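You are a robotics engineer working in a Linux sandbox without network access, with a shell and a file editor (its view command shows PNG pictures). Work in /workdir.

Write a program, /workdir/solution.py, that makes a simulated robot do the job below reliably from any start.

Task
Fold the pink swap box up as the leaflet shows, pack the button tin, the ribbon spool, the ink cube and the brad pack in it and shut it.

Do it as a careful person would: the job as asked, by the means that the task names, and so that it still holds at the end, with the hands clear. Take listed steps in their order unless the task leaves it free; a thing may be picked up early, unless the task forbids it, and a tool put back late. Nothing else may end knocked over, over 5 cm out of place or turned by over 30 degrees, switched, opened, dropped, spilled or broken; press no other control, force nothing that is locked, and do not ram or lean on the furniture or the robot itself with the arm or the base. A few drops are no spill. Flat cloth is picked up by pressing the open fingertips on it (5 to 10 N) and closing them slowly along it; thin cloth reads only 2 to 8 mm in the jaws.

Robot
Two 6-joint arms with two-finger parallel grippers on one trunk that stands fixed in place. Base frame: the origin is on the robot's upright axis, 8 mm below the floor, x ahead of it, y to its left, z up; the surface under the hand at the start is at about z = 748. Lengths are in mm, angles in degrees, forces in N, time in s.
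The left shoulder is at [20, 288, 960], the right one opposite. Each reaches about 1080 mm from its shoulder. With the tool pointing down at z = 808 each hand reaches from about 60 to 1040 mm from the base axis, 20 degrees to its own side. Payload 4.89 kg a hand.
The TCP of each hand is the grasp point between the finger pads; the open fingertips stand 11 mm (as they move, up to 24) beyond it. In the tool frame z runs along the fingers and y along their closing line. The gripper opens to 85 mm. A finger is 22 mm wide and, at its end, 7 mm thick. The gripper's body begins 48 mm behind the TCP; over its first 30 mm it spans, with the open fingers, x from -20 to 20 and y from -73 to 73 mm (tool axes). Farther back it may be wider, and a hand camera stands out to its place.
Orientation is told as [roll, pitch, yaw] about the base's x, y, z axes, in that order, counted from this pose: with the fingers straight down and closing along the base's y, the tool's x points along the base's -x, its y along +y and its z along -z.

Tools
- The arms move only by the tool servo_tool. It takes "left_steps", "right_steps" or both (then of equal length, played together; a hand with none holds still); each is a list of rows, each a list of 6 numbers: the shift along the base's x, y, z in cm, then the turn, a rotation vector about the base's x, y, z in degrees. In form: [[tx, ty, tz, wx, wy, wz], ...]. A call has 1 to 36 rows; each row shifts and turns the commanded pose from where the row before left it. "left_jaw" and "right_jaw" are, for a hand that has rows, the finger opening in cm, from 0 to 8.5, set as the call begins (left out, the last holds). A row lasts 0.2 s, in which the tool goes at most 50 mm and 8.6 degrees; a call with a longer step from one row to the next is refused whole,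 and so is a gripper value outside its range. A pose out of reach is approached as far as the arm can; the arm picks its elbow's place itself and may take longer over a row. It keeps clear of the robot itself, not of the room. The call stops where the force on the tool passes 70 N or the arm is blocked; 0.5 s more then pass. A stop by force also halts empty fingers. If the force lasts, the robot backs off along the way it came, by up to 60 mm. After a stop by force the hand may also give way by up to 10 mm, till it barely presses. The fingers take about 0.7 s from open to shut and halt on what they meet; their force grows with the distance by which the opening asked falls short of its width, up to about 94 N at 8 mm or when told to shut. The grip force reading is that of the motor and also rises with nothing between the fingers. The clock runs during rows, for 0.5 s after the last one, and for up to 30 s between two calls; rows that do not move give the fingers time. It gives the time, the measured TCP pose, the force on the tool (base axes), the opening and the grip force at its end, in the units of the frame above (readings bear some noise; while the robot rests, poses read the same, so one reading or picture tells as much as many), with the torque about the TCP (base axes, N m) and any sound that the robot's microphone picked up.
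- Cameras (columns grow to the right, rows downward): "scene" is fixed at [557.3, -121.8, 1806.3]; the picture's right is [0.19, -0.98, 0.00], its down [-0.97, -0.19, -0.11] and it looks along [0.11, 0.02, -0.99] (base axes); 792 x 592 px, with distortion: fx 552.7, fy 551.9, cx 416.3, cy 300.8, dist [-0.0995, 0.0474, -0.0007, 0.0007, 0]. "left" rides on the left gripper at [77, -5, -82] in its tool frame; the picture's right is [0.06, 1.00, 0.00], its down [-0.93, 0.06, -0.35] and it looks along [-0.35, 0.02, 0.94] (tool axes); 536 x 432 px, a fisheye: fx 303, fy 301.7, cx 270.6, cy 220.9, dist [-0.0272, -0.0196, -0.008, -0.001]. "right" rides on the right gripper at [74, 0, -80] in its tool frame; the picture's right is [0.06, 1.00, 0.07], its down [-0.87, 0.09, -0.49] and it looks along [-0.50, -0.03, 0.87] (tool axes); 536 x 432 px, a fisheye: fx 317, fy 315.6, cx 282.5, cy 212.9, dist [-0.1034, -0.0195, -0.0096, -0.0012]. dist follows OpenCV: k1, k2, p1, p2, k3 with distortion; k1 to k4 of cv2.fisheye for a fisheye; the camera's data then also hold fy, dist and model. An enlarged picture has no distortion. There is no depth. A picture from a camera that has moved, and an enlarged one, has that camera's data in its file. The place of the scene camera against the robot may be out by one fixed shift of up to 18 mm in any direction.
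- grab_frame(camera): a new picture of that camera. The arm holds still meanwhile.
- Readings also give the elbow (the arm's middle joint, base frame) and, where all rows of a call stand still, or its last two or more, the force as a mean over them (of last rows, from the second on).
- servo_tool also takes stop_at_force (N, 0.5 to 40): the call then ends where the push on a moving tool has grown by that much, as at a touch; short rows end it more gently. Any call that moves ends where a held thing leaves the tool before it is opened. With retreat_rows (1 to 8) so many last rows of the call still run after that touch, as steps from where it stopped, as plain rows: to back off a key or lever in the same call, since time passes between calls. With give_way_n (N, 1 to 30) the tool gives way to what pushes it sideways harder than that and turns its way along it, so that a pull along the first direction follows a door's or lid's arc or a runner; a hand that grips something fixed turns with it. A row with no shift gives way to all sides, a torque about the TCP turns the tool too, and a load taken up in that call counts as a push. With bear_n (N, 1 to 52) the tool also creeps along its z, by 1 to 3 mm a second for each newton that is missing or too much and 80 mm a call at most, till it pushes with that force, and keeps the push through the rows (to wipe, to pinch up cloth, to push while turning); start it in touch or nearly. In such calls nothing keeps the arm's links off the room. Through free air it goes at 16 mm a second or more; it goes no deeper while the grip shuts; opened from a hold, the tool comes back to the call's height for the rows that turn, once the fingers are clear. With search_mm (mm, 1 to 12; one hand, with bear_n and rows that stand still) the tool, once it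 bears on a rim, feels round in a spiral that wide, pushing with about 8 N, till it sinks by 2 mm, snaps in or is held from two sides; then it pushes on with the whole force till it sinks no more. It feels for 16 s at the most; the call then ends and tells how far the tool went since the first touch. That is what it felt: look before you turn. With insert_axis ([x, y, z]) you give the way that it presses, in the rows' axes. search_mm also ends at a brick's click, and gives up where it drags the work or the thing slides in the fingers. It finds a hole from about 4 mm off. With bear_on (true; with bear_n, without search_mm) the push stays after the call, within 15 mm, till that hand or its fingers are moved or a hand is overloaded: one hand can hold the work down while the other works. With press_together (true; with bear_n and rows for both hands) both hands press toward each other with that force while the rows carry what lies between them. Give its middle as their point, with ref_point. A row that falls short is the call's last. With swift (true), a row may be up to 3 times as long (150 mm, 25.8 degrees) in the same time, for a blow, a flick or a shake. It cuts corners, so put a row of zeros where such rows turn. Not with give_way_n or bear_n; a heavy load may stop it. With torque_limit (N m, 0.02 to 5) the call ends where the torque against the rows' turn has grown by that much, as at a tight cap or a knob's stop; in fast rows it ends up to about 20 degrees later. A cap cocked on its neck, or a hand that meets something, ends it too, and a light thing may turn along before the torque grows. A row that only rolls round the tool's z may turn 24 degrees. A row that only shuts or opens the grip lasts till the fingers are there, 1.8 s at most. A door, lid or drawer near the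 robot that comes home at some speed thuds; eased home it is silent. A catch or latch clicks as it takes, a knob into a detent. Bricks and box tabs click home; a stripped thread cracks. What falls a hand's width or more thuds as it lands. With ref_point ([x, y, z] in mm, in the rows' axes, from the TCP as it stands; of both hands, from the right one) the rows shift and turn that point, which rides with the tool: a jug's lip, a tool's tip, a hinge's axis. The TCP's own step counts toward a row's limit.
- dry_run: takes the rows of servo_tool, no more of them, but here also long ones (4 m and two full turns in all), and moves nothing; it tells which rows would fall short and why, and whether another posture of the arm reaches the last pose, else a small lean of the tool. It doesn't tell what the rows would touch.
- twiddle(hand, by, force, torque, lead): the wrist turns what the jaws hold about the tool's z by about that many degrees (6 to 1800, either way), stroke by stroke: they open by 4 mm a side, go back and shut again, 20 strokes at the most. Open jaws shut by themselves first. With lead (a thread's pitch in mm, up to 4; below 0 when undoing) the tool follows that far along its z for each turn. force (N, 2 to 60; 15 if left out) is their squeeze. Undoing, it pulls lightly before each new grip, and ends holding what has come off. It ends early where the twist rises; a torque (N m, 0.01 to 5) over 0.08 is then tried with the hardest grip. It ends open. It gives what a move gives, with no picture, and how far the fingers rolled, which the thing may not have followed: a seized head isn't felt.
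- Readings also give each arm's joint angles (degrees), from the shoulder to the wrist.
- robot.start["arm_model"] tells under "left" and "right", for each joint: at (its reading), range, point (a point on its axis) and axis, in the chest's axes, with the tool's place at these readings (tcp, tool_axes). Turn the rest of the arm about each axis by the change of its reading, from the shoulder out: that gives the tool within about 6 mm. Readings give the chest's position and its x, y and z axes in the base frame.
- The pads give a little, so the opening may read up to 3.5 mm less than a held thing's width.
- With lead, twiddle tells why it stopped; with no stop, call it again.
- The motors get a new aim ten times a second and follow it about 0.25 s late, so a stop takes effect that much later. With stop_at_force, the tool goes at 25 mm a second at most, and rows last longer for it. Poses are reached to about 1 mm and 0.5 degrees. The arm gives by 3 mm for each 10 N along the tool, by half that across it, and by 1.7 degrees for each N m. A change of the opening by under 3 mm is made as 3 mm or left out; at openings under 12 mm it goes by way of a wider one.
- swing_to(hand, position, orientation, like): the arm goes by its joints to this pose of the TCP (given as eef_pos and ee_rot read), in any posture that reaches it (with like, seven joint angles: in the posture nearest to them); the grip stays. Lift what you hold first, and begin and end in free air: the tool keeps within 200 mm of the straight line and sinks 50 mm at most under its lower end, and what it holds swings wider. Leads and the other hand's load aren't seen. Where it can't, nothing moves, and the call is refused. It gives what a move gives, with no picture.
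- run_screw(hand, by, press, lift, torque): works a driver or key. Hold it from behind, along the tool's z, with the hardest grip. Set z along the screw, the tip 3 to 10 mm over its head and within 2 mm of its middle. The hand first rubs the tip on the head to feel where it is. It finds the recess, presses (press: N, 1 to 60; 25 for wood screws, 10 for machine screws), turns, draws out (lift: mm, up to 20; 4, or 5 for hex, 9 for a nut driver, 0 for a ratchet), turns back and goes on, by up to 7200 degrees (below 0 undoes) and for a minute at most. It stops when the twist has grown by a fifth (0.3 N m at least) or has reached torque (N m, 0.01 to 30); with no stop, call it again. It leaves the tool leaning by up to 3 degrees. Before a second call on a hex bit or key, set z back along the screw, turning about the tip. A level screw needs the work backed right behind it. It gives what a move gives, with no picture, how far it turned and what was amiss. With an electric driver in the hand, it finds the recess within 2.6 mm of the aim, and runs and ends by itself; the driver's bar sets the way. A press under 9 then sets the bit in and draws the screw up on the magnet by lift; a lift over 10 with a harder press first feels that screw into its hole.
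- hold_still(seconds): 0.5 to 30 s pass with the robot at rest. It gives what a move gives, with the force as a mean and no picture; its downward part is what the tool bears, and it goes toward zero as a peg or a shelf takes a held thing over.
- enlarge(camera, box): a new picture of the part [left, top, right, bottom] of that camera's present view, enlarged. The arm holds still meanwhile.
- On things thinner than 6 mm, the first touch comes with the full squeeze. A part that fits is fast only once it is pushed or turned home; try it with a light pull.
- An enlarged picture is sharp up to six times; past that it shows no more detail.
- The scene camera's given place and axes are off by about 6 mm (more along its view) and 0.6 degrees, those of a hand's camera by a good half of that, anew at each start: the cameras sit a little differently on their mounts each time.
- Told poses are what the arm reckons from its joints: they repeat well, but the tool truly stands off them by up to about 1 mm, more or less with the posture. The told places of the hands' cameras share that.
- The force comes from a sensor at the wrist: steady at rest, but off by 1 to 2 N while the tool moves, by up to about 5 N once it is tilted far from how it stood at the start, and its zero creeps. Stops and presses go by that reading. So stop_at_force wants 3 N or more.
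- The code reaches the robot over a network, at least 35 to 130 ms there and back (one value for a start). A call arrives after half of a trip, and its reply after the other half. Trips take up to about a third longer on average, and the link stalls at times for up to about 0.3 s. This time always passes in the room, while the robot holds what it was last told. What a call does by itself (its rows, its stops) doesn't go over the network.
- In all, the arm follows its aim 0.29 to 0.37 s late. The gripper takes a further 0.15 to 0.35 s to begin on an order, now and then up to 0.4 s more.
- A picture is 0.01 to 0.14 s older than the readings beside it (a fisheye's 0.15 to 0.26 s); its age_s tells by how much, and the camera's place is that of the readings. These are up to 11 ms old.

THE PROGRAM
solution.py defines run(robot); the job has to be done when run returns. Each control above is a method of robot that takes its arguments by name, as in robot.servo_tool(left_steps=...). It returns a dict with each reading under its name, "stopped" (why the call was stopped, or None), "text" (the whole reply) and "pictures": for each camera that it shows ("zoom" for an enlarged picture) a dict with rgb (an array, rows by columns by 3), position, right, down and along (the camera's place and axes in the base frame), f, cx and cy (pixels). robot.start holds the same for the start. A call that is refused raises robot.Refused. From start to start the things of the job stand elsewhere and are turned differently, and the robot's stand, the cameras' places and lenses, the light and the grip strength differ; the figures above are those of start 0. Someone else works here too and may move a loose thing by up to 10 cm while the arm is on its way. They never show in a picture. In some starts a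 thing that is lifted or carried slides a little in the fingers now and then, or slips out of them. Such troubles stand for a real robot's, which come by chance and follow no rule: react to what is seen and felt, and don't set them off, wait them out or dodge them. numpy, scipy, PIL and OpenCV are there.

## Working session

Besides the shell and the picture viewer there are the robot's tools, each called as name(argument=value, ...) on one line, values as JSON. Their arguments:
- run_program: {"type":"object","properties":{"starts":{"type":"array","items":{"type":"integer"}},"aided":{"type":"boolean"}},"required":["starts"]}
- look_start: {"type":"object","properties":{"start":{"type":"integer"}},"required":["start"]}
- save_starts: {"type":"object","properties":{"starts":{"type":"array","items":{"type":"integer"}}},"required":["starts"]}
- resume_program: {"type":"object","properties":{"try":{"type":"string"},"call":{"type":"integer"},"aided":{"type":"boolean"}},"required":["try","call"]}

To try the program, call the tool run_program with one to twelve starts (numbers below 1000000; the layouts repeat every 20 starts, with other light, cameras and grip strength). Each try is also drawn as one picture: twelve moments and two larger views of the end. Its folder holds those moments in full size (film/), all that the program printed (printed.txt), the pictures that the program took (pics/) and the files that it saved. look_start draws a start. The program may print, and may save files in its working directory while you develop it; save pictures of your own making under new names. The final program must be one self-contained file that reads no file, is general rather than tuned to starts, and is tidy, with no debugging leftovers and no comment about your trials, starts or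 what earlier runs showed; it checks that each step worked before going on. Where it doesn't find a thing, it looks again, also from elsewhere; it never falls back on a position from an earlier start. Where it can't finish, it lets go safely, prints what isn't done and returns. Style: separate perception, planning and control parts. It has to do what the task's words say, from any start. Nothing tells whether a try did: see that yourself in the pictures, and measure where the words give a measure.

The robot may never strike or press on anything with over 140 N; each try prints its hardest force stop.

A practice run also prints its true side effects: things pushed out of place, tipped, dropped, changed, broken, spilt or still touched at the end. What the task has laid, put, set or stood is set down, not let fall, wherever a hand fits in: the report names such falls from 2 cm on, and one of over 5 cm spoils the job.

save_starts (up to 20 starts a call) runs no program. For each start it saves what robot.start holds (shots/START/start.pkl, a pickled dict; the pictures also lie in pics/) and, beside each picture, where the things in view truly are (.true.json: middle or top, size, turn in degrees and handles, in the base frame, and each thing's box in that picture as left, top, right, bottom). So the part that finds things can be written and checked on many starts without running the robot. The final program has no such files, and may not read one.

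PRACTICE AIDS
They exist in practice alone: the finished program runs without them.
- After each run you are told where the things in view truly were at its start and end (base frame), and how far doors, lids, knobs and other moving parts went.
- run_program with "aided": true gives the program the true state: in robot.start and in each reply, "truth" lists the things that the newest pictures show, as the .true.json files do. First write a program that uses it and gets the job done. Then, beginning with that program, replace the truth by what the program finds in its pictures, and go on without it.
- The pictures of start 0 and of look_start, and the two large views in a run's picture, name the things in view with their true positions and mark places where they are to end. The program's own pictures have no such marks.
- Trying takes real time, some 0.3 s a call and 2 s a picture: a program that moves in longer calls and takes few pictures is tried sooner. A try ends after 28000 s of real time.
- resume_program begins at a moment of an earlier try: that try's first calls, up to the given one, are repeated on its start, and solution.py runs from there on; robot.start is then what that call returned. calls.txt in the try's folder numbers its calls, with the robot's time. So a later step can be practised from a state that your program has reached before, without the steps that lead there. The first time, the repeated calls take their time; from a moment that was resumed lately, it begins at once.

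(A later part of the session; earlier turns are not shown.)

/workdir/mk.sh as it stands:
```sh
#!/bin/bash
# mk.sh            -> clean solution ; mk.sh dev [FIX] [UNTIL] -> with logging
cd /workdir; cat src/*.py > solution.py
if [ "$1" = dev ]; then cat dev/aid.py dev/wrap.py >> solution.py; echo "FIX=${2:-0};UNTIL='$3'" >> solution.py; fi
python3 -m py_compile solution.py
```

```bash
cd /workdir && sed 's/ lbe=[0-9]*//g; s/ rbe=[0-9]*//g; s/  */ /g' runs/103_start303/log.txt | cut -c1-420; ./mk.sh dev; tail -1 solution.py
```

```text
 L1 0.83 fw=90 wt=90 iw=90 bw=84 l=81 f=63(-27) ls=90 rs=90 lfe=90 rfe=90 lw=91 rw=91

# shut t=798 c4 
 L2 0.82 f=63(-27)
 gl 1.3 0.69 stage 35 l:near [ 1 3 -1] t0 bw=66 l=58 f=68 BLOCKED stopped in row 4 (left hand): the force on the tool changed by as much as was asked; the commanded pose now lies on the row's line, as far along as the tool got

 L3 0.80 bw=49 l=47 f=63(-5)

# shut 1 t=821 c21 
 L4 0.81 bw=51 l=44 f=63(-5)
 gl 2.7 0.70 stage 35 l:near+raise [ 0 0 -1] t0 bw=50 l=46 l:dive [ 0 1 -1] t0 bw=50 l=46 l:stand+spread to 28+spread to 57+spread to 85+swing [ 0 1 -2] t0 bw=89 l=62 f=67 r:off [ 0 -3 1] t0 bw=87 l=64 f=67 r:bend [ 0 -7 3] t0 bw=84 l=67 f=113 r:away [-1 -2 2] t0 bw=87 l=81 f=93 l:down [0 1 1] t0 bw=88 l=92 f=87 r:press [ 0 -2 2] t0 bw=88 l=94 f=86 l:leave [0 0 0] t0 l=94 f=85 r:leave [ 0 -2 1] t0 bw=88 l=94 f=85 dwe
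 L5 0.89 bw=86 l=94 f=63(-23)

DONE
FIX=0;UNTIL=''
```

run_program(starts=[300,303,304,305,306,308,309,102], aided=true)

```text
start 300: the program ran to its end; ended at 756 s after 416 calls; force stops 0; side effects: none; picture: runs/104_start300/film.png
truly, at the start (base frame, mm): pink swap box middle [647.0, 40.0, 749.0], turned -36.0 degrees; button tin middle [781.0, -318.0, 763.0], turned -160.0 degrees; pink swap box inside top [648.0, 41.0, 751.0], turned -36.0 degrees; ribbon spool middle [644.0, -390.0, 763.0], turned 150.0 degrees; ink cube middle [686.0, -269.0, 763.0], turned -159.0 degrees; brad pack middle [728.0, -400.0, 762.0], turned 73.0 degrees; pink swap box back wall middle [710.0, 126.0, 749.0], turned to -0.0 degrees (shut 90.0, open 0.0); pink swap box left side middle [553.0, 108.0, 749.0], turned to 0.0 degrees (shut 90.0, open 0.0); pink swap box left back ear middle [615.0, 194.0, 749.0], turned to 0.0 degrees (shut 90.0, open 0.0); pink swap box right side middle [742.0, -29.0, 749.0], turned to 0.0 degrees (shut 90.0, open 0.0); pink swap box front wall middle [585.0, -47.0, 749.0], turned to -0.0 degrees (shut 90.0, open 0.0); pink swap box right back ear middle [804.0, 58.0, 749.0], turned to 0.0 degrees (shut 90.0, open 0.0); pink swap box wall top middle [568.0, -70.0, 749.0], turned to -0.0 degrees (shut 90.0, open 0.0); pink swap box left front ear middle [490.0, 21.0, 749.0], turned to -0.0 degrees (shut 90.0, open 0.0); pink swap box lid middle [770.0, 209.0, 749.0], turned to 0.0 degrees (shut 90.0, open 0.0); pink swap box left lid wing middle [685.0, 273.0, 749.0], turned to 0.0 degrees (shut 90.0, open 0.0)
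truly, at the end (base frame, mm): pink swap box middle [659.0, 39.0, 749.0], turned -37.0 degrees; button tin middle [619.0, 36.0, 761.0], turned -167.0 degrees; pink swap box inside top [660.0, 40.0, 751.0], turned -37.0 degrees; ribbon spool middle [655.0, 88.0, 760.0], turned 143.0 degrees; ink cube middle [664.0, -6.0, 761.0], turned -127.0 degrees; brad pack middle [707.0, 47.0, 759.0], turned 53.0 degrees; pink swap box wall top middle [611.0, -24.0, 799.0], turned to 93.7 degrees (shut 90.0, open 0.0); pink swap box left lid wing middle [593.0, 94.0, 776.0], turned to 94.1 degrees (shut 90.0, open 0.0); pink swap box left side middle [586.0, 94.0, 774.0], turned to 90.5 degrees (shut 90.0, open 0.0); pink swap box front wall middle [609.0, -26.0, 774.0], turned to 89.5 degrees (shut 90.0, open 0.0); pink swap box inner wall middle [613.0, -20.0, 774.0], turned to 85.5 degrees (shut 90.0, open 0.0); pink swap box lid flap middle [616.0, -17.0, 772.0], turned to 84.9 degrees (shut 90.0, open 0.0); pink swap box left front ear middle [562.0, 14.0, 774.0], turned to 89.6 degrees (shut 90.0, open 0.0); pink swap box left back ear middle [656.0, 140.0, 774.0], turned to 89.5 degrees (shut 90.0, open 0.0); pink swap box lid middle [663.0, 45.0, 796.0], turned to 94.8 degrees (shut 90.0, open 0.0); pink swap box back wall middle [709.0, 105.0, 774.0], turned to 87.6 degrees (shut 90.0, open 0.0)
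truly, parts that move: pink swap box back wall turns from 90 (shut) to 0 (open) degrees: -0 at the start, -0.1 to 90.5 on the way, 87.6 at the end; pink swap box left side turns from 90 (shut) to 0 (open) degrees: 0 at the start, 0 to 158.9 on the way, 90.5 at the end; pink swap box left back ear turns from 90 (shut) to 0 (open) degrees: 0 at the start, -72.3 to 153 on the way, 89.5 at the end; pink swap box right side turns from 90 (shut) to 0 (open) degrees: 0 at the start, 0 to 158.7 on the way, 90.5 at the end; pink swap box front wall turns from 90 (shut) to 0 (open) degrees: -0 at the start, -0 to 90.5 on the way, 89.5 at the end; pink swap box right back ear turns from 90 (shut) to 0 (open) degrees: 0 at the start, -71.5 to 153 on the way, 89.5 at the end; pink swap box wall top turns from 90 (shut) to 0 (open) degrees: -0 at the start, -0 to 98.4 on the way, 93.7 at the end; pink swap box left front ear turns from 90 (shut) to 0 (open) degrees: -0 at the start, -72.4 to 148.9 on the way, 89.6 at the end
The box is folded, packed and shut.

start 303: the program ran to its end; ended at 809 s after 477 calls; force stops 0; side effects: none; picture: runs/104_start303/film.png
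truly, at the start (base frame, mm): pink swap box middle [583.0, 54.0, 750.0], turned -56.0 degrees; button tin middle [498.0, -277.0, 764.0], turned -164.0 degrees; pink swap box inside top [585.0, 55.0, 752.0], turned -56.0 degrees; ribbon spool middle [620.0, -291.0, 764.0], turned 59.0 degrees; ink cube middle [562.0, -307.0, 765.0], turned 2.0 degrees; brad pack middle [530.0, -212.0, 764.0], turned -130.0 degrees; pink swap box front wall middle [494.0, -5.0, 750.0], turned to -0.0 degrees (shut 90.0, open 0.0); pink swap box wall top middle [471.0, -21.0, 750.0], turned to -0.0 degrees (shut 90.0, open 0.0); pink swap box right side middle [648.0, -43.0, 750.0], turned to 0.0 degrees (shut 90.0, open 0.0); pink swap box right front ear middle [558.0, -103.0, 750.0], turned to -0.0 degrees (shut 90.0, open 0.0); pink swap box inner wall middle [448.0, -36.0, 750.0], turned to -0.0 degrees (shut 90.0, open 0.0); pink swap box left side middle [519.0, 151.0, 750.0], turned to 0.0 degrees (shut 90.0, open 0.0); pink swap box back wall middle [672.0, 113.0, 750.0], turned to -0.0 degrees (shut 90.0, open 0.0); pink swap box left front ear middle [429.0, 92.0, 750.0], turned to -0.0 degrees (shut 90.0, open 0.0); supplies board middle [556.0, -278.0, 752.0], turned -37.0 degrees; pink swap box right back ear middle [736.0, 16.0, 750.0], turned to 0.0 degrees (shut 90.0, open 0.0)
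truly, at the end (base frame, mm): pink swap box middle [562.0, 10.0, 750.0], turned -58.0 degrees; button tin middle [523.0, 18.0, 761.0], turned -162.0 degrees; pink swap box inside top [563.0, 11.0, 752.0], turned -58.0 degrees; ribbon spool middle [580.0, 55.0, 761.0], turned 62.0 degrees; ink cube middle [556.0, -39.0, 762.0], turned 32.0 degrees; brad pack middle [612.0, -2.0, 761.0], turned -148.0 degrees; pink swap box wall top middle [495.0, -32.0, 800.0], turned to 91.3 degrees (shut 90.0, open 0.0); pink swap box left lid wing middle [520.0, 84.0, 778.0], turned to 94.8 degrees (shut 90.0, open 0.0); pink swap box left side middle [513.0, 87.0, 775.0], turned to 90.7 degrees (shut 90.0, open 0.0); pink swap box right front ear middle [528.0, -85.0, 775.0], turned to 89.6 degrees (shut 90.0, open 0.0); pink swap box front wall middle [492.0, -34.0, 775.0], turned to 89.4 degrees (shut 90.0, open 0.0); pink swap box inner wall middle [498.0, -30.0, 775.0], turned to 87.9 degrees (shut 90.0, open 0.0); pink swap box lid flap middle [502.0, -28.0, 775.0], turned to 85.6 degrees (shut 90.0, open 0.0); pink swap box left back ear middle [594.0, 105.0, 775.0], turned to 89.5 degrees (shut 90.0, open 0.0); pink swap box lid middle [568.0, 13.0, 798.0], turned to 94.2 degrees (shut 90.0, open 0.0); pink swap box right lid wing middle [611.0, -61.0, 778.0], turned to 93.7 degrees (shut 90.0, open 0.0)
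truly, parts that move: pink swap box front wall turns from 90 (shut) to 0 (open) degrees: -0 at the start, -0 to 90.5 on the way, 89.4 at the end; pink swap box wall top turns from 90 (shut) to 0 (open) degrees: -0 at the start, -0 to 98.4 on the way, 91.3 at the end; pink swap box right side turns from 90 (shut) to 0 (open) degrees: 0 at the start, 0 to 158.9 on the way, 90 at the end; pink swap box right front ear turns from 90 (shut) to 0 (open) degrees: -0 at the start, -72.3 to 147.4 on the way, 89.6 at the end; pink swap box inner wall turns from 90 (shut) to 0 (open) degrees: -0 at the start, -0 to 109.3 on the way, 87.9 at the end; pink swap box left side turns from 90 (shut) to 0 (open) degrees: 0 at the start, 0 to 159.7 on the way, 90.7 at the end; pink swap box back wall turns from 90 (shut) to 0 (open) degrees: -0 at the start, -0.2 to 90.5 on the way, 87.6 at the end; pink swap box left front ear turns from 90 (shut) to 0 (open) degrees: -0 at the start, -74.9 to 149.1 on the way, 89.6 at the end
The box is folded, packed and shut.

start 304: the program ran to its end; ended at 775 s after 440 calls; force stops 0; side effects: none; picture: runs/104_start304/film.png
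truly, at the start (base frame, mm): pink swap box middle [565.0, 141.0, 734.0], turned -13.0 degrees; button tin middle [577.0, -287.0, 748.0], turned 39.0 degrees; pink swap box inside top [566.0, 143.0, 736.0], turned -13.0 degrees; ribbon spool middle [639.0, -171.0, 749.0], turned -131.0 degrees; ink cube middle [648.0, -253.0, 748.0], turned 100.0 degrees; brad pack middle [554.0, -194.0, 748.0], turned -144.0 degrees; pink swap box back wall middle [590.0, 245.0, 734.0], turned to -0.0 degrees (shut 90.0, open 0.0); supplies board middle [603.0, -240.0, 736.0], turned 19.0 degrees; pink swap box right back ear middle [703.0, 218.0, 734.0], turned to 0.0 degrees (shut 90.0, open 0.0); pink swap box right side middle [679.0, 114.0, 734.0], turned to 0.0 degrees (shut 90.0, open 0.0); pink swap box left back ear middle [476.0, 271.0, 734.0], turned to 0.0 degrees (shut 90.0, open 0.0); pink swap box left side middle [452.0, 168.0, 734.0], turned to 0.0 degrees (shut 90.0, open 0.0); pink swap box lid middle [613.0, 344.0, 734.0], turned to 0.0 degrees (shut 90.0, open 0.0); pink swap box front wall middle [541.0, 37.0, 734.0], turned to -0.0 degrees (shut 90.0, open 0.0); pink swap box right lid wing middle [717.0, 323.0, 734.0], turned to 0.0 degrees (shut 90.0, open 0.0); pink swap box left lid wing middle [510.0, 371.0, 734.0], turned to 0.0 degrees (shut 90.0, open 0.0)
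truly, at the end (base frame, mm): pink swap box middle [575.0, 148.0, 734.0], turned -45.0 degrees; button tin middle [536.0, 148.0, 745.0], turned 22.0 degrees; pink swap box inside top [576.0, 150.0, 736.0], turned -45.0 degrees; ribbon spool middle [580.0, 195.0, 746.0], turned -146.0 degrees; ink cube middle [579.0, 102.0, 745.0], turned 135.0 degrees; brad pack middle [626.0, 148.0, 745.0], turned -135.0 degrees; pink swap box wall top middle [519.0, 93.0, 784.0], turned to 90.0 degrees (shut 90.0, open 0.0); pink swap box left lid wing middle [517.0, 212.0, 762.0], turned to 94.9 degrees (shut 90.0, open 0.0); pink swap box left side middle [510.0, 213.0, 759.0], turned to 90.8 degrees (shut 90.0, open 0.0); pink swap box right front ear middle [563.0, 49.0, 759.0], turned to 89.6 degrees (shut 90.0, open 0.0); pink swap box front wall middle [517.0, 90.0, 759.0], turned to 89.4 degrees (shut 90.0, open 0.0); pink swap box inner wall middle [522.0, 95.0, 760.0], turned to 89.2 degrees (shut 90.0, open 0.0); pink swap box lid flap middle [525.0, 99.0, 758.0], turned to 85.3 degrees (shut 90.0, open 0.0); pink swap box left back ear middle [585.0, 248.0, 759.0], turned to 89.5 degrees (shut 90.0, open 0.0); pink swap box lid middle [580.0, 153.0, 781.0], turned to 94.5 degrees (shut 90.0, open 0.0); pink swap box right lid wing middle [638.0, 91.0, 762.0], turned to 95.1 degrees (shut 90.0, open 0.0)
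truly, parts that move: pink swap box back wall turns from 90 (shut) to 0 (open) degrees: -0 at the start, -0.6 to 90.5 on the way, 87.6 at the end; pink swap box right back ear turns from 90 (shut) to 0 (open) degrees: 0 at the start, -72.9 to 149.6 on the way, 89.5 at the end; pink swap box right side turns from 90 (shut) to 0 (open) degrees: 0 at the start, 0 to 159.1 on the way, 91.2 at the end; pink swap box left back ear turns from 90 (shut) to 0 (open) degrees: 0 at the start, -76.3 to 156.6 on the way, 89.5 at the end; pink swap box left side turns from 90 (shut) to 0 (open) degrees: 0 at the start, 0 to 160.2 on the way, 90.8 at the end; pink swap box lid turns from 90 (shut) to 0 (open) degrees: 0 at the start, 0 to 94.5 on the way, 94.5 at the end; pink swap box front wall turns from 90 (shut) to 0 (open) degrees: -0 at the start, -0 to 90.5 on the way, 89.4 at the end; pink swap box right lid wing turns from 90 (shut) to 0 (open) degrees: 0 at the start, 0 to 163.5 on the way, 95.1 at the end
The box is folded, packed and shut.

start 305: the program ran to its end; ended at 807 s after 448 calls; force stops 0; side effects: none; picture: runs/104_start305/film.png
truly, at the start (base frame, mm): pink swap box middle [506.0, -50.0, 750.0], turned -35.0 degrees; button tin middle [501.0, -291.0, 765.0], turned -13.0 degrees; pink swap box inside top [507.0, -49.0, 752.0], turned -35.0 degrees; ribbon spool middle [617.0, -351.0, 764.0], turned 139.0 degrees; ink cube middle [584.0, -260.0, 764.0], turned -81.0 degrees; brad pack middle [546.0, -365.0, 763.0], turned 142.0 degrees; supplies board middle [570.0, -330.0, 752.0], turned 109.0 degrees; pink swap box back wall middle [566.0, 38.0, 750.0], turned to -0.0 degrees (shut 90.0, open 0.0); pink swap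 box right back ear middle [662.0, -29.0, 750.0], turned to 0.0 degrees (shut 90.0, open 0.0); pink swap box lid middle [624.0, 121.0, 750.0], turned to 0.0 degrees (shut 90.0, open 0.0); pink swap box left back ear middle [470.0, 104.0, 750.0], turned to 0.0 degrees (shut 90.0, open 0.0); pink swap box right side middle [602.0, -117.0, 750.0], turned to 0.0 degrees (shut 90.0, open 0.0); pink swap box left side middle [410.0, 16.0, 750.0], turned to 0.0 degrees (shut 90.0, open 0.0); pink swap box right front ear middle [540.0, -205.0, 750.0], turned to -0.0 degrees (shut 90.0, open 0.0); pink swap box right lid wing middle [713.0, 63.0, 750.0], turned to 0.0 degrees (shut 90.0, open 0.0); pink swap box inner wall middle [413.0, -184.0, 750.0], turned to -0.0 degrees (shut 90.0, open 0.0)
truly, at the end (base frame, mm): pink swap box middle [527.0, -31.0, 750.0], turned -19.0 degrees; button tin middle [490.0, -48.0, 762.0], turned -3.0 degrees; pink swap box inside top [528.0, -29.0, 752.0], turned -19.0 degrees; ribbon spool middle [510.0, 16.0, 761.0], turned 149.0 degrees; ink cube middle [550.0, -69.0, 761.0], turned -110.0 degrees; brad pack middle [574.0, -6.0, 760.0], turned 70.0 degrees; pink swap box wall top middle [501.0, -105.0, 800.0], turned to 93.7 degrees (shut 90.0, open 0.0); pink swap box left back ear middle [493.0, 64.0, 775.0], turned to 89.5 degrees (shut 90.0, open 0.0); pink swap box left front ear middle [442.0, -84.0, 775.0], turned to 89.6 degrees (shut 90.0, open 0.0); pink swap box front wall middle [500.0, -108.0, 775.0], turned to 89.5 degrees (shut 90.0, open 0.0); pink swap box inner wall middle [502.0, -101.0, 775.0], turned to 85.4 degrees (shut 90.0, open 0.0); pink swap box left lid wing middle [447.0, 2.0, 778.0], turned to 93.5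 degrees (shut 90.0, open 0.0); pink swap box lid flap middle [504.0, -97.0, 774.0], turned to 85.3 degrees (shut 90.0, open 0.0); pink swap box left side middle [441.0, 0.0, 775.0], turned to 90.0 degrees (shut 90.0, open 0.0); pink swap box back wall middle [554.0, 47.0, 775.0], turned to 87.6 degrees (shut 90.0, open 0.0); pink swap box lid middle [529.0, -24.0, 798.0], turned to 94.4 degrees (shut 90.0, open 0.0)
truly, parts that move: pink swap box back wall turns from 90 (shut) to 0 (open) degrees: -0 at the start, -0.3 to 90.5 on the way, 87.6 at the end; pink swap box right back ear turns from 90 (shut) to 0 (open) degrees: 0 at the start, -71.2 to 150.1 on the way, 89.5 at the end; pink swap box lid turns from 90 (shut) to 0 (open) degrees: 0 at the start, 0 to 94.4 on the way, 94.4 at the end; pink swap box left back ear turns from 90 (shut) to 0 (open) degrees: 0 at the start, -73.1 to 150.3 on the way, 89.5 at the end; pink swap box right side turns from 90 (shut) to 0 (open) degrees: 0 at the start, 0 to 158.6 on the way, 91.4 at the end; pink swap box left side turns from 90 (shut) to 0 (open) degrees: 0 at the start, 0 to 159.2 on the way, 90 at the end; pink swap box right front ear turns from 90 (shut) to 0 (open) degrees: -0 at the start, -71.2 to 151.9 on the way, 89.6 at the end; pink swap box right lid wing turns from 90 (shut) to 0 (open) degrees: 0 at the start, 0 to 164.4 on the way, 96.3 at the end
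The box is folded, packed and shut.

start 306: the program ran to its end; ended at 909 s after 522 calls; force stops 0; side effects: none; picture: runs/104_start306/film.png
truly, at the start (base frame, mm): pink swap box middle [611.0, -58.0, 740.0], turned -109.0 degrees; button tin middle [693.0, -408.0, 753.0], turned -71.0 degrees; pink swap box inside top [612.0, -59.0, 741.0], turned -109.0 degrees; ribbon spool middle [616.0, -286.0, 753.0], turned 48.0 degrees; ink cube middle [629.0, -364.0, 754.0], turned 37.0 degrees; brad pack middle [698.0, -310.0, 752.0], turned -52.0 degrees; pink swap box front wall middle [510.0, -23.0, 740.0], turned to -0.0 degrees (shut 90.0, open 0.0); pink swap box wall top middle [483.0, -14.0, 740.0], turned to -0.0 degrees (shut 90.0, open 0.0); pink swap box left front ear middle [547.0, 87.0, 740.0], turned to -0.0 degrees (shut 90.0, open 0.0); pink swap box left side middle [649.0, 52.0, 740.0], turned to 0.0 degrees (shut 90.0, open 0.0); pink swap box inner wall middle [457.0, -5.0, 740.0], turned to -0.0 degrees (shut 90.0, open 0.0); pink swap box right front ear middle [471.0, -133.0, 740.0], turned to -0.0 degrees (shut 90.0, open 0.0); pink swap box right side middle [573.0, -168.0, 740.0], turned to 0.0 degrees (shut 90.0, open 0.0); pink swap box back wall middle [712.0, -93.0, 740.0], turned to -0.0 degrees (shut 90.0, open 0.0); supplies board middle [661.0, -344.0, 741.0], turned -104.0 degrees; pink swap box left back ear middle [749.0, 17.0, 740.0], turned to 0.0 degrees (shut 90.0, open 0.0)
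truly, at the end (base frame, mm): pink swap box middle [614.0, -39.0, 740.0], turned -40.0 degrees; button tin middle [575.0, -39.0, 750.0], turned -82.0 degrees; pink swap box inside top [615.0, -37.0, 741.0], turned -40.0 degrees; ribbon spool middle [615.0, 10.0, 751.0], turned 39.0 degrees; ink cube middle [620.0, -83.0, 751.0], turned 50.0 degrees; brad pack middle [664.0, -32.0, 750.0], turned -130.0 degrees; pink swap box wall top middle [563.0, -99.0, 789.0], turned to 94.1 degrees (shut 90.0, open 0.0); pink swap box left lid wing middle [550.0, 20.0, 767.0], turned to 91.6 degrees (shut 90.0, open 0.0); pink swap box left side middle [544.0, 20.0, 765.0], turned to 90.9 degrees (shut 90.0, open 0.0); pink swap box front wall middle [561.0, -101.0, 765.0], turned to 89.5 degrees (shut 90.0, open 0.0); pink swap box inner wall middle [566.0, -96.0, 765.0], turned to 85.1 degrees (shut 90.0, open 0.0); pink swap box left back ear middle [616.0, 62.0, 764.0], turned to 89.5 degrees (shut 90.0, open 0.0); pink swap box lid flap middle [569.0, -92.0, 762.0], turned to 84.9 degrees (shut 90.0, open 0.0); pink swap box left front ear middle [516.0, -59.0, 764.0], turned to 89.6 degrees (shut 90.0, open 0.0); pink swap box lid middle [618.0, -33.0, 786.0], turned to 94.8 degrees (shut 90.0, open 0.0); pink swap box back wall middle [667.0, 25.0, 765.0], turned to 87.6 degrees (shut 90.0, open 0.0)
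truly, parts that move: pink swap box front wall turns from 90 (shut) to 0 (open) degrees: -0 at the start, -0 to 90.4 on the way, 89.5 at the end; pink swap box wall top turns from 90 (shut) to 0 (open) degrees: -0 at the start, -0 to 97.7 on the way, 94.1 at the end; pink swap box left front ear turns from 90 (shut) to 0 (open) degrees: -0 at the start, -73.7 to 148.4 on the way, 89.6 at the end; pink swap box left side turns from 90 (shut) to 0 (open) degrees: 0 at the start, 0 to 159.4 on the way, 90.9 at the end; pink swap box inner wall turns from 90 (shut) to 0 (open) degrees: -0 at the start, -0 to 109.4 on the way, 85.1 at the end; pink swap box right front ear turns from 90 (shut) to 0 (open) degrees: -0 at the start, -74.9 to 150.8 on the way, 89.6 at the end; pink swap box right side turns from 90 (shut) to 0 (open) degrees: 0 at the start, 0 to 159.8 on the way, 91.3 at the end; pink swap box back wall turns from 90 (shut) to 0 (open) degrees: -0 at the start, -0.1 to 90 on the way, 87.6 at the end
The box is folded, packed and shut.

start 308: the program ran to its end; ended at 846 s after 471 calls; force stops 0; side effects: none; picture: runs/104_start308/film.png
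truly, at the start (base frame, mm): pink swap box middle [593.0, -113.0, 751.0], turned -109.0 degrees; button tin middle [682.0, -403.0, 765.0], turned 18.0 degrees; pink swap box inside top [595.0, -114.0, 752.0], turned -109.0 degrees; ribbon spool middle [644.0, -327.0, 765.0], turned -37.0 degrees; ink cube middle [577.0, -334.0, 765.0], turned 96.0 degrees; brad pack middle [583.0, -442.0, 763.0], turned 3.0 degrees; pink swap box left front ear middle [529.0, 32.0, 751.0], turned to -0.0 degrees (shut 90.0, open 0.0); pink swap box front wall middle [492.0, -79.0, 751.0], turned to -0.0 degrees (shut 90.0, open 0.0); pink swap box left side middle [631.0, -3.0, 751.0], turned to 0.0 degrees (shut 90.0, open 0.0); pink swap box wall top middle [465.0, -69.0, 751.0], turned to -0.0 degrees (shut 90.0, open 0.0); pink swap box inner wall middle [439.0, -60.0, 751.0], turned to -0.0 degrees (shut 90.0, open 0.0); pink swap box left back ear middle [731.0, -38.0, 751.0], turned to 0.0 degrees (shut 90.0, open 0.0); pink swap box back wall middle [694.0, -148.0, 751.0], turned to -0.0 degrees (shut 90.0, open 0.0); pink swap box right front ear middle [453.0, -188.0, 751.0], turned to -0.0 degrees (shut 90.0, open 0.0); pink swap box right side middle [555.0, -224.0, 751.0], turned to 0.0 degrees (shut 90.0, open 0.0); pink swap box right back ear middle [655.0, -258.0, 751.0], turned to 0.0 degrees (shut 90.0, open 0.0)
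truly, at the end (base frame, mm): pink swap box middle [576.0, -95.0, 751.0], turned -47.0 degrees; button tin middle [537.0, -93.0, 762.0], turned 31.0 degrees; pink swap box inside top [578.0, -94.0, 752.0], turned -47.0 degrees; ribbon spool middle [583.0, -47.0, 762.0], turned -24.0 degrees; ink cube middle [579.0, -141.0, 762.0], turned 133.0 degrees; brad pack middle [628.0, -95.0, 761.0], turned 43.0 degrees; pink swap box wall top middle [519.0, -149.0, 801.0], turned to 91.5 degrees (shut 90.0, open 0.0); pink swap box left lid wing middle [521.0, -29.0, 778.0], turned to 93.9 degrees (shut 90.0, open 0.0); pink swap box left side middle [514.0, -28.0, 776.0], turned to 90.1 degrees (shut 90.0, open 0.0); pink swap box front wall middle [517.0, -151.0, 776.0], turned to 89.4 degrees (shut 90.0, open 0.0); pink swap box inner wall middle [522.0, -146.0, 776.0], turned to 87.7 degrees (shut 90.0, open 0.0); pink swap box left back ear middle [590.0, 5.0, 776.0], turned to 89.5 degrees (shut 90.0, open 0.0); pink swap box lid flap middle [525.0, -143.0, 774.0], turned to 85.2 degrees (shut 90.0, open 0.0); pink swap box left front ear middle [477.0, -103.0, 776.0], turned to 89.6 degrees (shut 90.0, open 0.0); pink swap box lid middle [582.0, -90.0, 798.0], turned to 94.5 degrees (shut 90.0, open 0.0); pink swap box back wall middle [637.0, -39.0, 776.0], turned to 87.6 degrees (shut 90.0, open 0.0)
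truly, parts that move: pink swap box left front ear turns from 90 (shut) to 0 (open) degrees: -0 at the start, -72.3 to 148.3 on the way, 89.6 at the end; pink swap box front wall turns from 90 (shut) to 0 (open) degrees: -0 at the start, -0 to 90.5 on the way, 89.4 at the end; pink swap box left side turns from 90 (shut) to 0 (open) degrees: 0 at the start, 0 to 158.9 on the way, 90.1 at the end; pink swap box wall top turns from 90 (shut) to 0 (open) degrees: -0 at the start, -0 to 98.5 on the way, 91.5 at the end; pink swap box inner wall turns from 90 (shut) to 0 (open) degrees: -0 at the start, -0 to 119.5 on the way, 87.7 at the end; pink swap box left back ear turns from 90 (shut) to 0 (open) degrees: 0 at the start, -72.2 to 150.2 on the way, 89.5 at the end; pink swap box back wall turns from 90 (shut) to 0 (open) degrees: -0 at the start, -0.3 to 90.5 on the way, 87.6 at the end; pink swap box right front ear turns from 90 (shut) to 0 (open) degrees: -0 at the start, -74.6 to 153.3 on the way, 89.6 at the end
The box is folded, packed and shut.

start 309: the program ran to its end; ended at 834 s after 471 calls; force stops 0; side effects: none; picture: runs/104_start309/film.png
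truly, at the start (base frame, mm): pink swap box middle [544.0, 93.0, 747.0], turned -70.0 degrees; button tin middle [441.0, -205.0, 761.0], turned 14.0 degrees; pink swap box inside top [545.0, 94.0, 748.0], turned -70.0 degrees; ribbon spool middle [474.0, -332.0, 761.0], turned 78.0 degrees; ink cube middle [434.0, -261.0, 761.0], turned -11.0 degrees; brad pack middle [524.0, -224.0, 760.0], turned -120.0 degrees; pink swap box back wall middle [644.0, 129.0, 747.0], turned to -0.0 degrees (shut 90.0, open 0.0); pink swap box right back ear middle [683.0, 19.0, 747.0], turned to 0.0 degrees (shut 90.0, open 0.0); pink swap box right side middle [583.0, -17.0, 747.0], turned to 0.0 degrees (shut 90.0, open 0.0); pink swap box left back ear middle [605.0, 238.0, 747.0], turned to 0.0 degrees (shut 90.0, open 0.0); pink swap box left side middle [505.0, 203.0, 747.0], turned to 0.0 degrees (shut 90.0, open 0.0); pink swap box lid middle [740.0, 163.0, 747.0], turned to 0.0 degrees (shut 90.0, open 0.0); supplies board middle [471.0, -258.0, 748.0], turned -120.0 degrees; pink swap box front wall middle [443.0, 57.0, 747.0], turned to -0.0 degrees (shut 90.0, open 0.0); pink swap box right lid wing middle [779.0, 64.0, 747.0], turned to 0.0 degrees (shut 90.0, open 0.0); pink swap box left lid wing middle [707.0, 264.0, 747.0], turned to 0.0 degrees (shut 90.0, open 0.0)
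truly, at the end (base frame, mm): pink swap box middle [507.0, 43.0, 747.0], turned -65.0 degrees; button tin middle [470.0, 56.0, 758.0], turned -20.0 degrees; pink swap box inside top [508.0, 44.0, 748.0], turned -65.0 degrees; ribbon spool middle [528.0, 85.0, 758.0], turned 73.0 degrees; ink cube middle [494.0, -4.0, 758.0], turned 25.0 degrees; brad pack middle [555.0, 25.0, 757.0], turned -155.0 degrees; pink swap box wall top middle [436.0, 10.0, 797.0], turned to 91.8 degrees (shut 90.0, open 0.0); pink swap box right front ear middle [462.0, -46.0, 772.0], turned to 89.6 degrees (shut 90.0, open 0.0); pink swap box left side middle [469.0, 126.0, 772.0], turned to 90.6 degrees (shut 90.0, open 0.0); pink swap box left lid wing middle [475.0, 123.0, 774.0], turned to 94.1 degrees (shut 90.0, open 0.0); pink swap box front wall middle [433.0, 9.0, 772.0], turned to 89.4 degrees (shut 90.0, open 0.0); pink swap box inner wall middle [439.0, 12.0, 772.0], turned to 87.4 degrees (shut 90.0, open 0.0); pink swap box lid flap middle [443.0, 14.0, 770.0], turned to 85.1 degrees (shut 90.0, open 0.0); pink swap box right side middle [545.0, -40.0, 772.0], turned to 90.1 degrees (shut 90.0, open 0.0); pink swap box right lid wing middle [547.0, -33.0, 774.0], turned to 91.5 degrees (shut 90.0, open 0.0); pink swap box lid middle [513.0, 46.0, 794.0], turned to 94.6 degrees (shut 90.0, open 0.0)
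truly, parts that move: pink swap box back wall turns from 90 (shut) to 0 (open) degrees: -0 at the start, -0.2 to 90.5 on the way, 87.6 at the end; pink swap box right back ear turns from 90 (shut) to 0 (open) degrees: 0 at the start, -69.6 to 152.9 on the way, 89.5 at the end; pink swap box right side turns from 90 (shut) to 0 (open) degrees: 0 at the start, 0 to 158.1 on the way, 90.1 at the end; pink swap box left back ear turns from 90 (shut) to 0 (open) degrees: 0 at the start, -73.3 to 153.3 on the way, 89.5 at the end; pink swap box left side turns from 90 (shut) to 0 (open) degrees: 0 at the start, 0 to 159.3 on the way, 90.6 at the end; pink swap box lid turns from 90 (shut) to 0 (open) degrees: 0 at the start, 0 to 94.6 on the way, 94.6 at the end; pink swap box front wall turns from 90 (shut) to 0 (open) degrees: -0 at the start, -0 to 90.6 on the way, 89.4 at the end; pink swap box right lid wing turns from 90 (shut) to 0 (open) degrees: 0 at the start, 0 to 157.4 on the way, 91.5 at the end
The box is folded, packed and shut.

start 102: the program ran to its end; ended at 1224 s after 682 calls; force stops 0; side effects: none; picture: runs/104_start102/film.png
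truly, at the start (base frame, mm): pink swap box middle [619.0, 73.0, 750.0], turned -22.0 degrees; button tin middle [644.0, -370.0, 765.0], turned 70.0 degrees; pink swap box inside top [620.0, 75.0, 752.0], turned -22.0 degrees; ribbon spool middle [596.0, -256.0, 764.0], turned -110.0 degrees; ink cube middle [679.0, -313.0, 765.0], turned 156.0 degrees; brad pack middle [579.0, -330.0, 764.0], turned -95.0 degrees; pink swap box front wall middle [579.0, -26.0, 750.0], turned to -0.0 degrees (shut 90.0, open 0.0); pink swap box wall top middle [568.0, -52.0, 750.0], turned to -0.0 degrees (shut 90.0, open 0.0); pink swap box left front ear middle [470.0, 18.0, 750.0], turned to -0.0 degrees (shut 90.0, open 0.0); pink swap box left side middle [511.0, 117.0, 750.0], turned to 0.0 degrees (shut 90.0, open 0.0); pink swap box inner wall middle [557.0, -78.0, 750.0], turned to -0.0 degrees (shut 90.0, open 0.0); supplies board middle [641.0, -311.0, 752.0], turned 66.0 degrees; pink swap box right front ear middle [686.0, -71.0, 750.0], turned to -0.0 degrees (shut 90.0, open 0.0); pink swap box right side middle [727.0, 29.0, 750.0], turned to 0.0 degrees (shut 90.0, open 0.0); pink swap box back wall middle [659.0, 172.0, 750.0], turned to -0.0 degrees (shut 90.0, open 0.0); pink swap box left back ear middle [551.0, 215.0, 750.0], turned to 0.0 degrees (shut 90.0, open 0.0)
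truly, at the end (base frame, mm): pink swap box middle [621.0, 129.0, 750.0], turned -36.0 degrees; pink swap box wall top middle [575.0, 65.0, 800.0], turned to 93.3 degrees (shut 90.0, open 0.0); pink swap box left lid wing middle [552.0, 181.0, 789.0], turned to 93.2 degrees (shut 90.0, open 0.0); pink swap box lid flap middle [580.0, 72.0, 795.0], turned to 90.7 degrees (shut 90.0, open 0.0); pink swap box left side middle [546.0, 182.0, 775.0], turned to 90.3 degrees (shut 90.0, open 0.0); pink swap box front wall middle [573.0, 63.0, 775.0], turned to 89.4 degrees (shut 90.0, open 0.0); pink swap box inner wall middle [577.0, 68.0, 775.0], turned to 85.9 degrees (shut 90.0, open 0.0); pink swap box left back ear middle [615.0, 230.0, 775.0], turned to 89.4 degrees (shut 90.0, open 0.0); pink swap box lid middle [625.0, 136.0, 808.0], turned to 87.2 degrees (shut 90.0, open 0.0); pink swap box right lid wing middle [710.0, 72.0, 812.0], turned to -10.8 degrees (shut 90.0, open 0.0); pink swap box back wall middle [669.0, 197.0, 775.0], turned to 87.0 degrees (shut 90.0, open 0.0); pink swap box right side middle [695.0, 76.0, 775.0], turned to 89.5 degrees (shut 90.0, open 0.0); supplies board middle [641.0, -311.0, 752.0], turned 66.0 degrees
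truly, parts that move: pink swap box front wall turns from 90 (shut) to 0 (open) degrees: -0 at the start, -0 to 90.5 on the way, 89.4 at the end; pink swap box wall top turns from 90 (shut) to 0 (open) degrees: -0 at the start, -0 to 97.5 on the way, 93.3 at the end; pink swap box left front ear turns from 90 (shut) to 0 (open) degrees: -0 at the start, -73.2 to 149 on the way, 89.6 at the end; pink swap box left side turns from 90 (shut) to 0 (open) degrees: 0 at the start, 0 to 159.2 on the way, 90.3 at the end; pink swap box inner wall turns from 90 (shut) to 0 (open) degrees: -0 at the start, -0 to 108.9 on the way, 85.9 at the end; pink swap box right front ear turns from 90 (shut) to 0 (open) degrees: -0 at the start, -70.8 to 150.1 on the way, 89.6 at the end; pink swap box right side turns from 90 (shut) to 0 (open) degrees: 0 at the start, 0 to 158.5 on the way, 89.5 at the end; pink swap box back wall turns from 90 (shut) to 0 (open) degrees: -0 at the start, -0.1 to 87.8 on the way, 87 at the end
Stopped: it did not come out right. Not done: shut the box.
```

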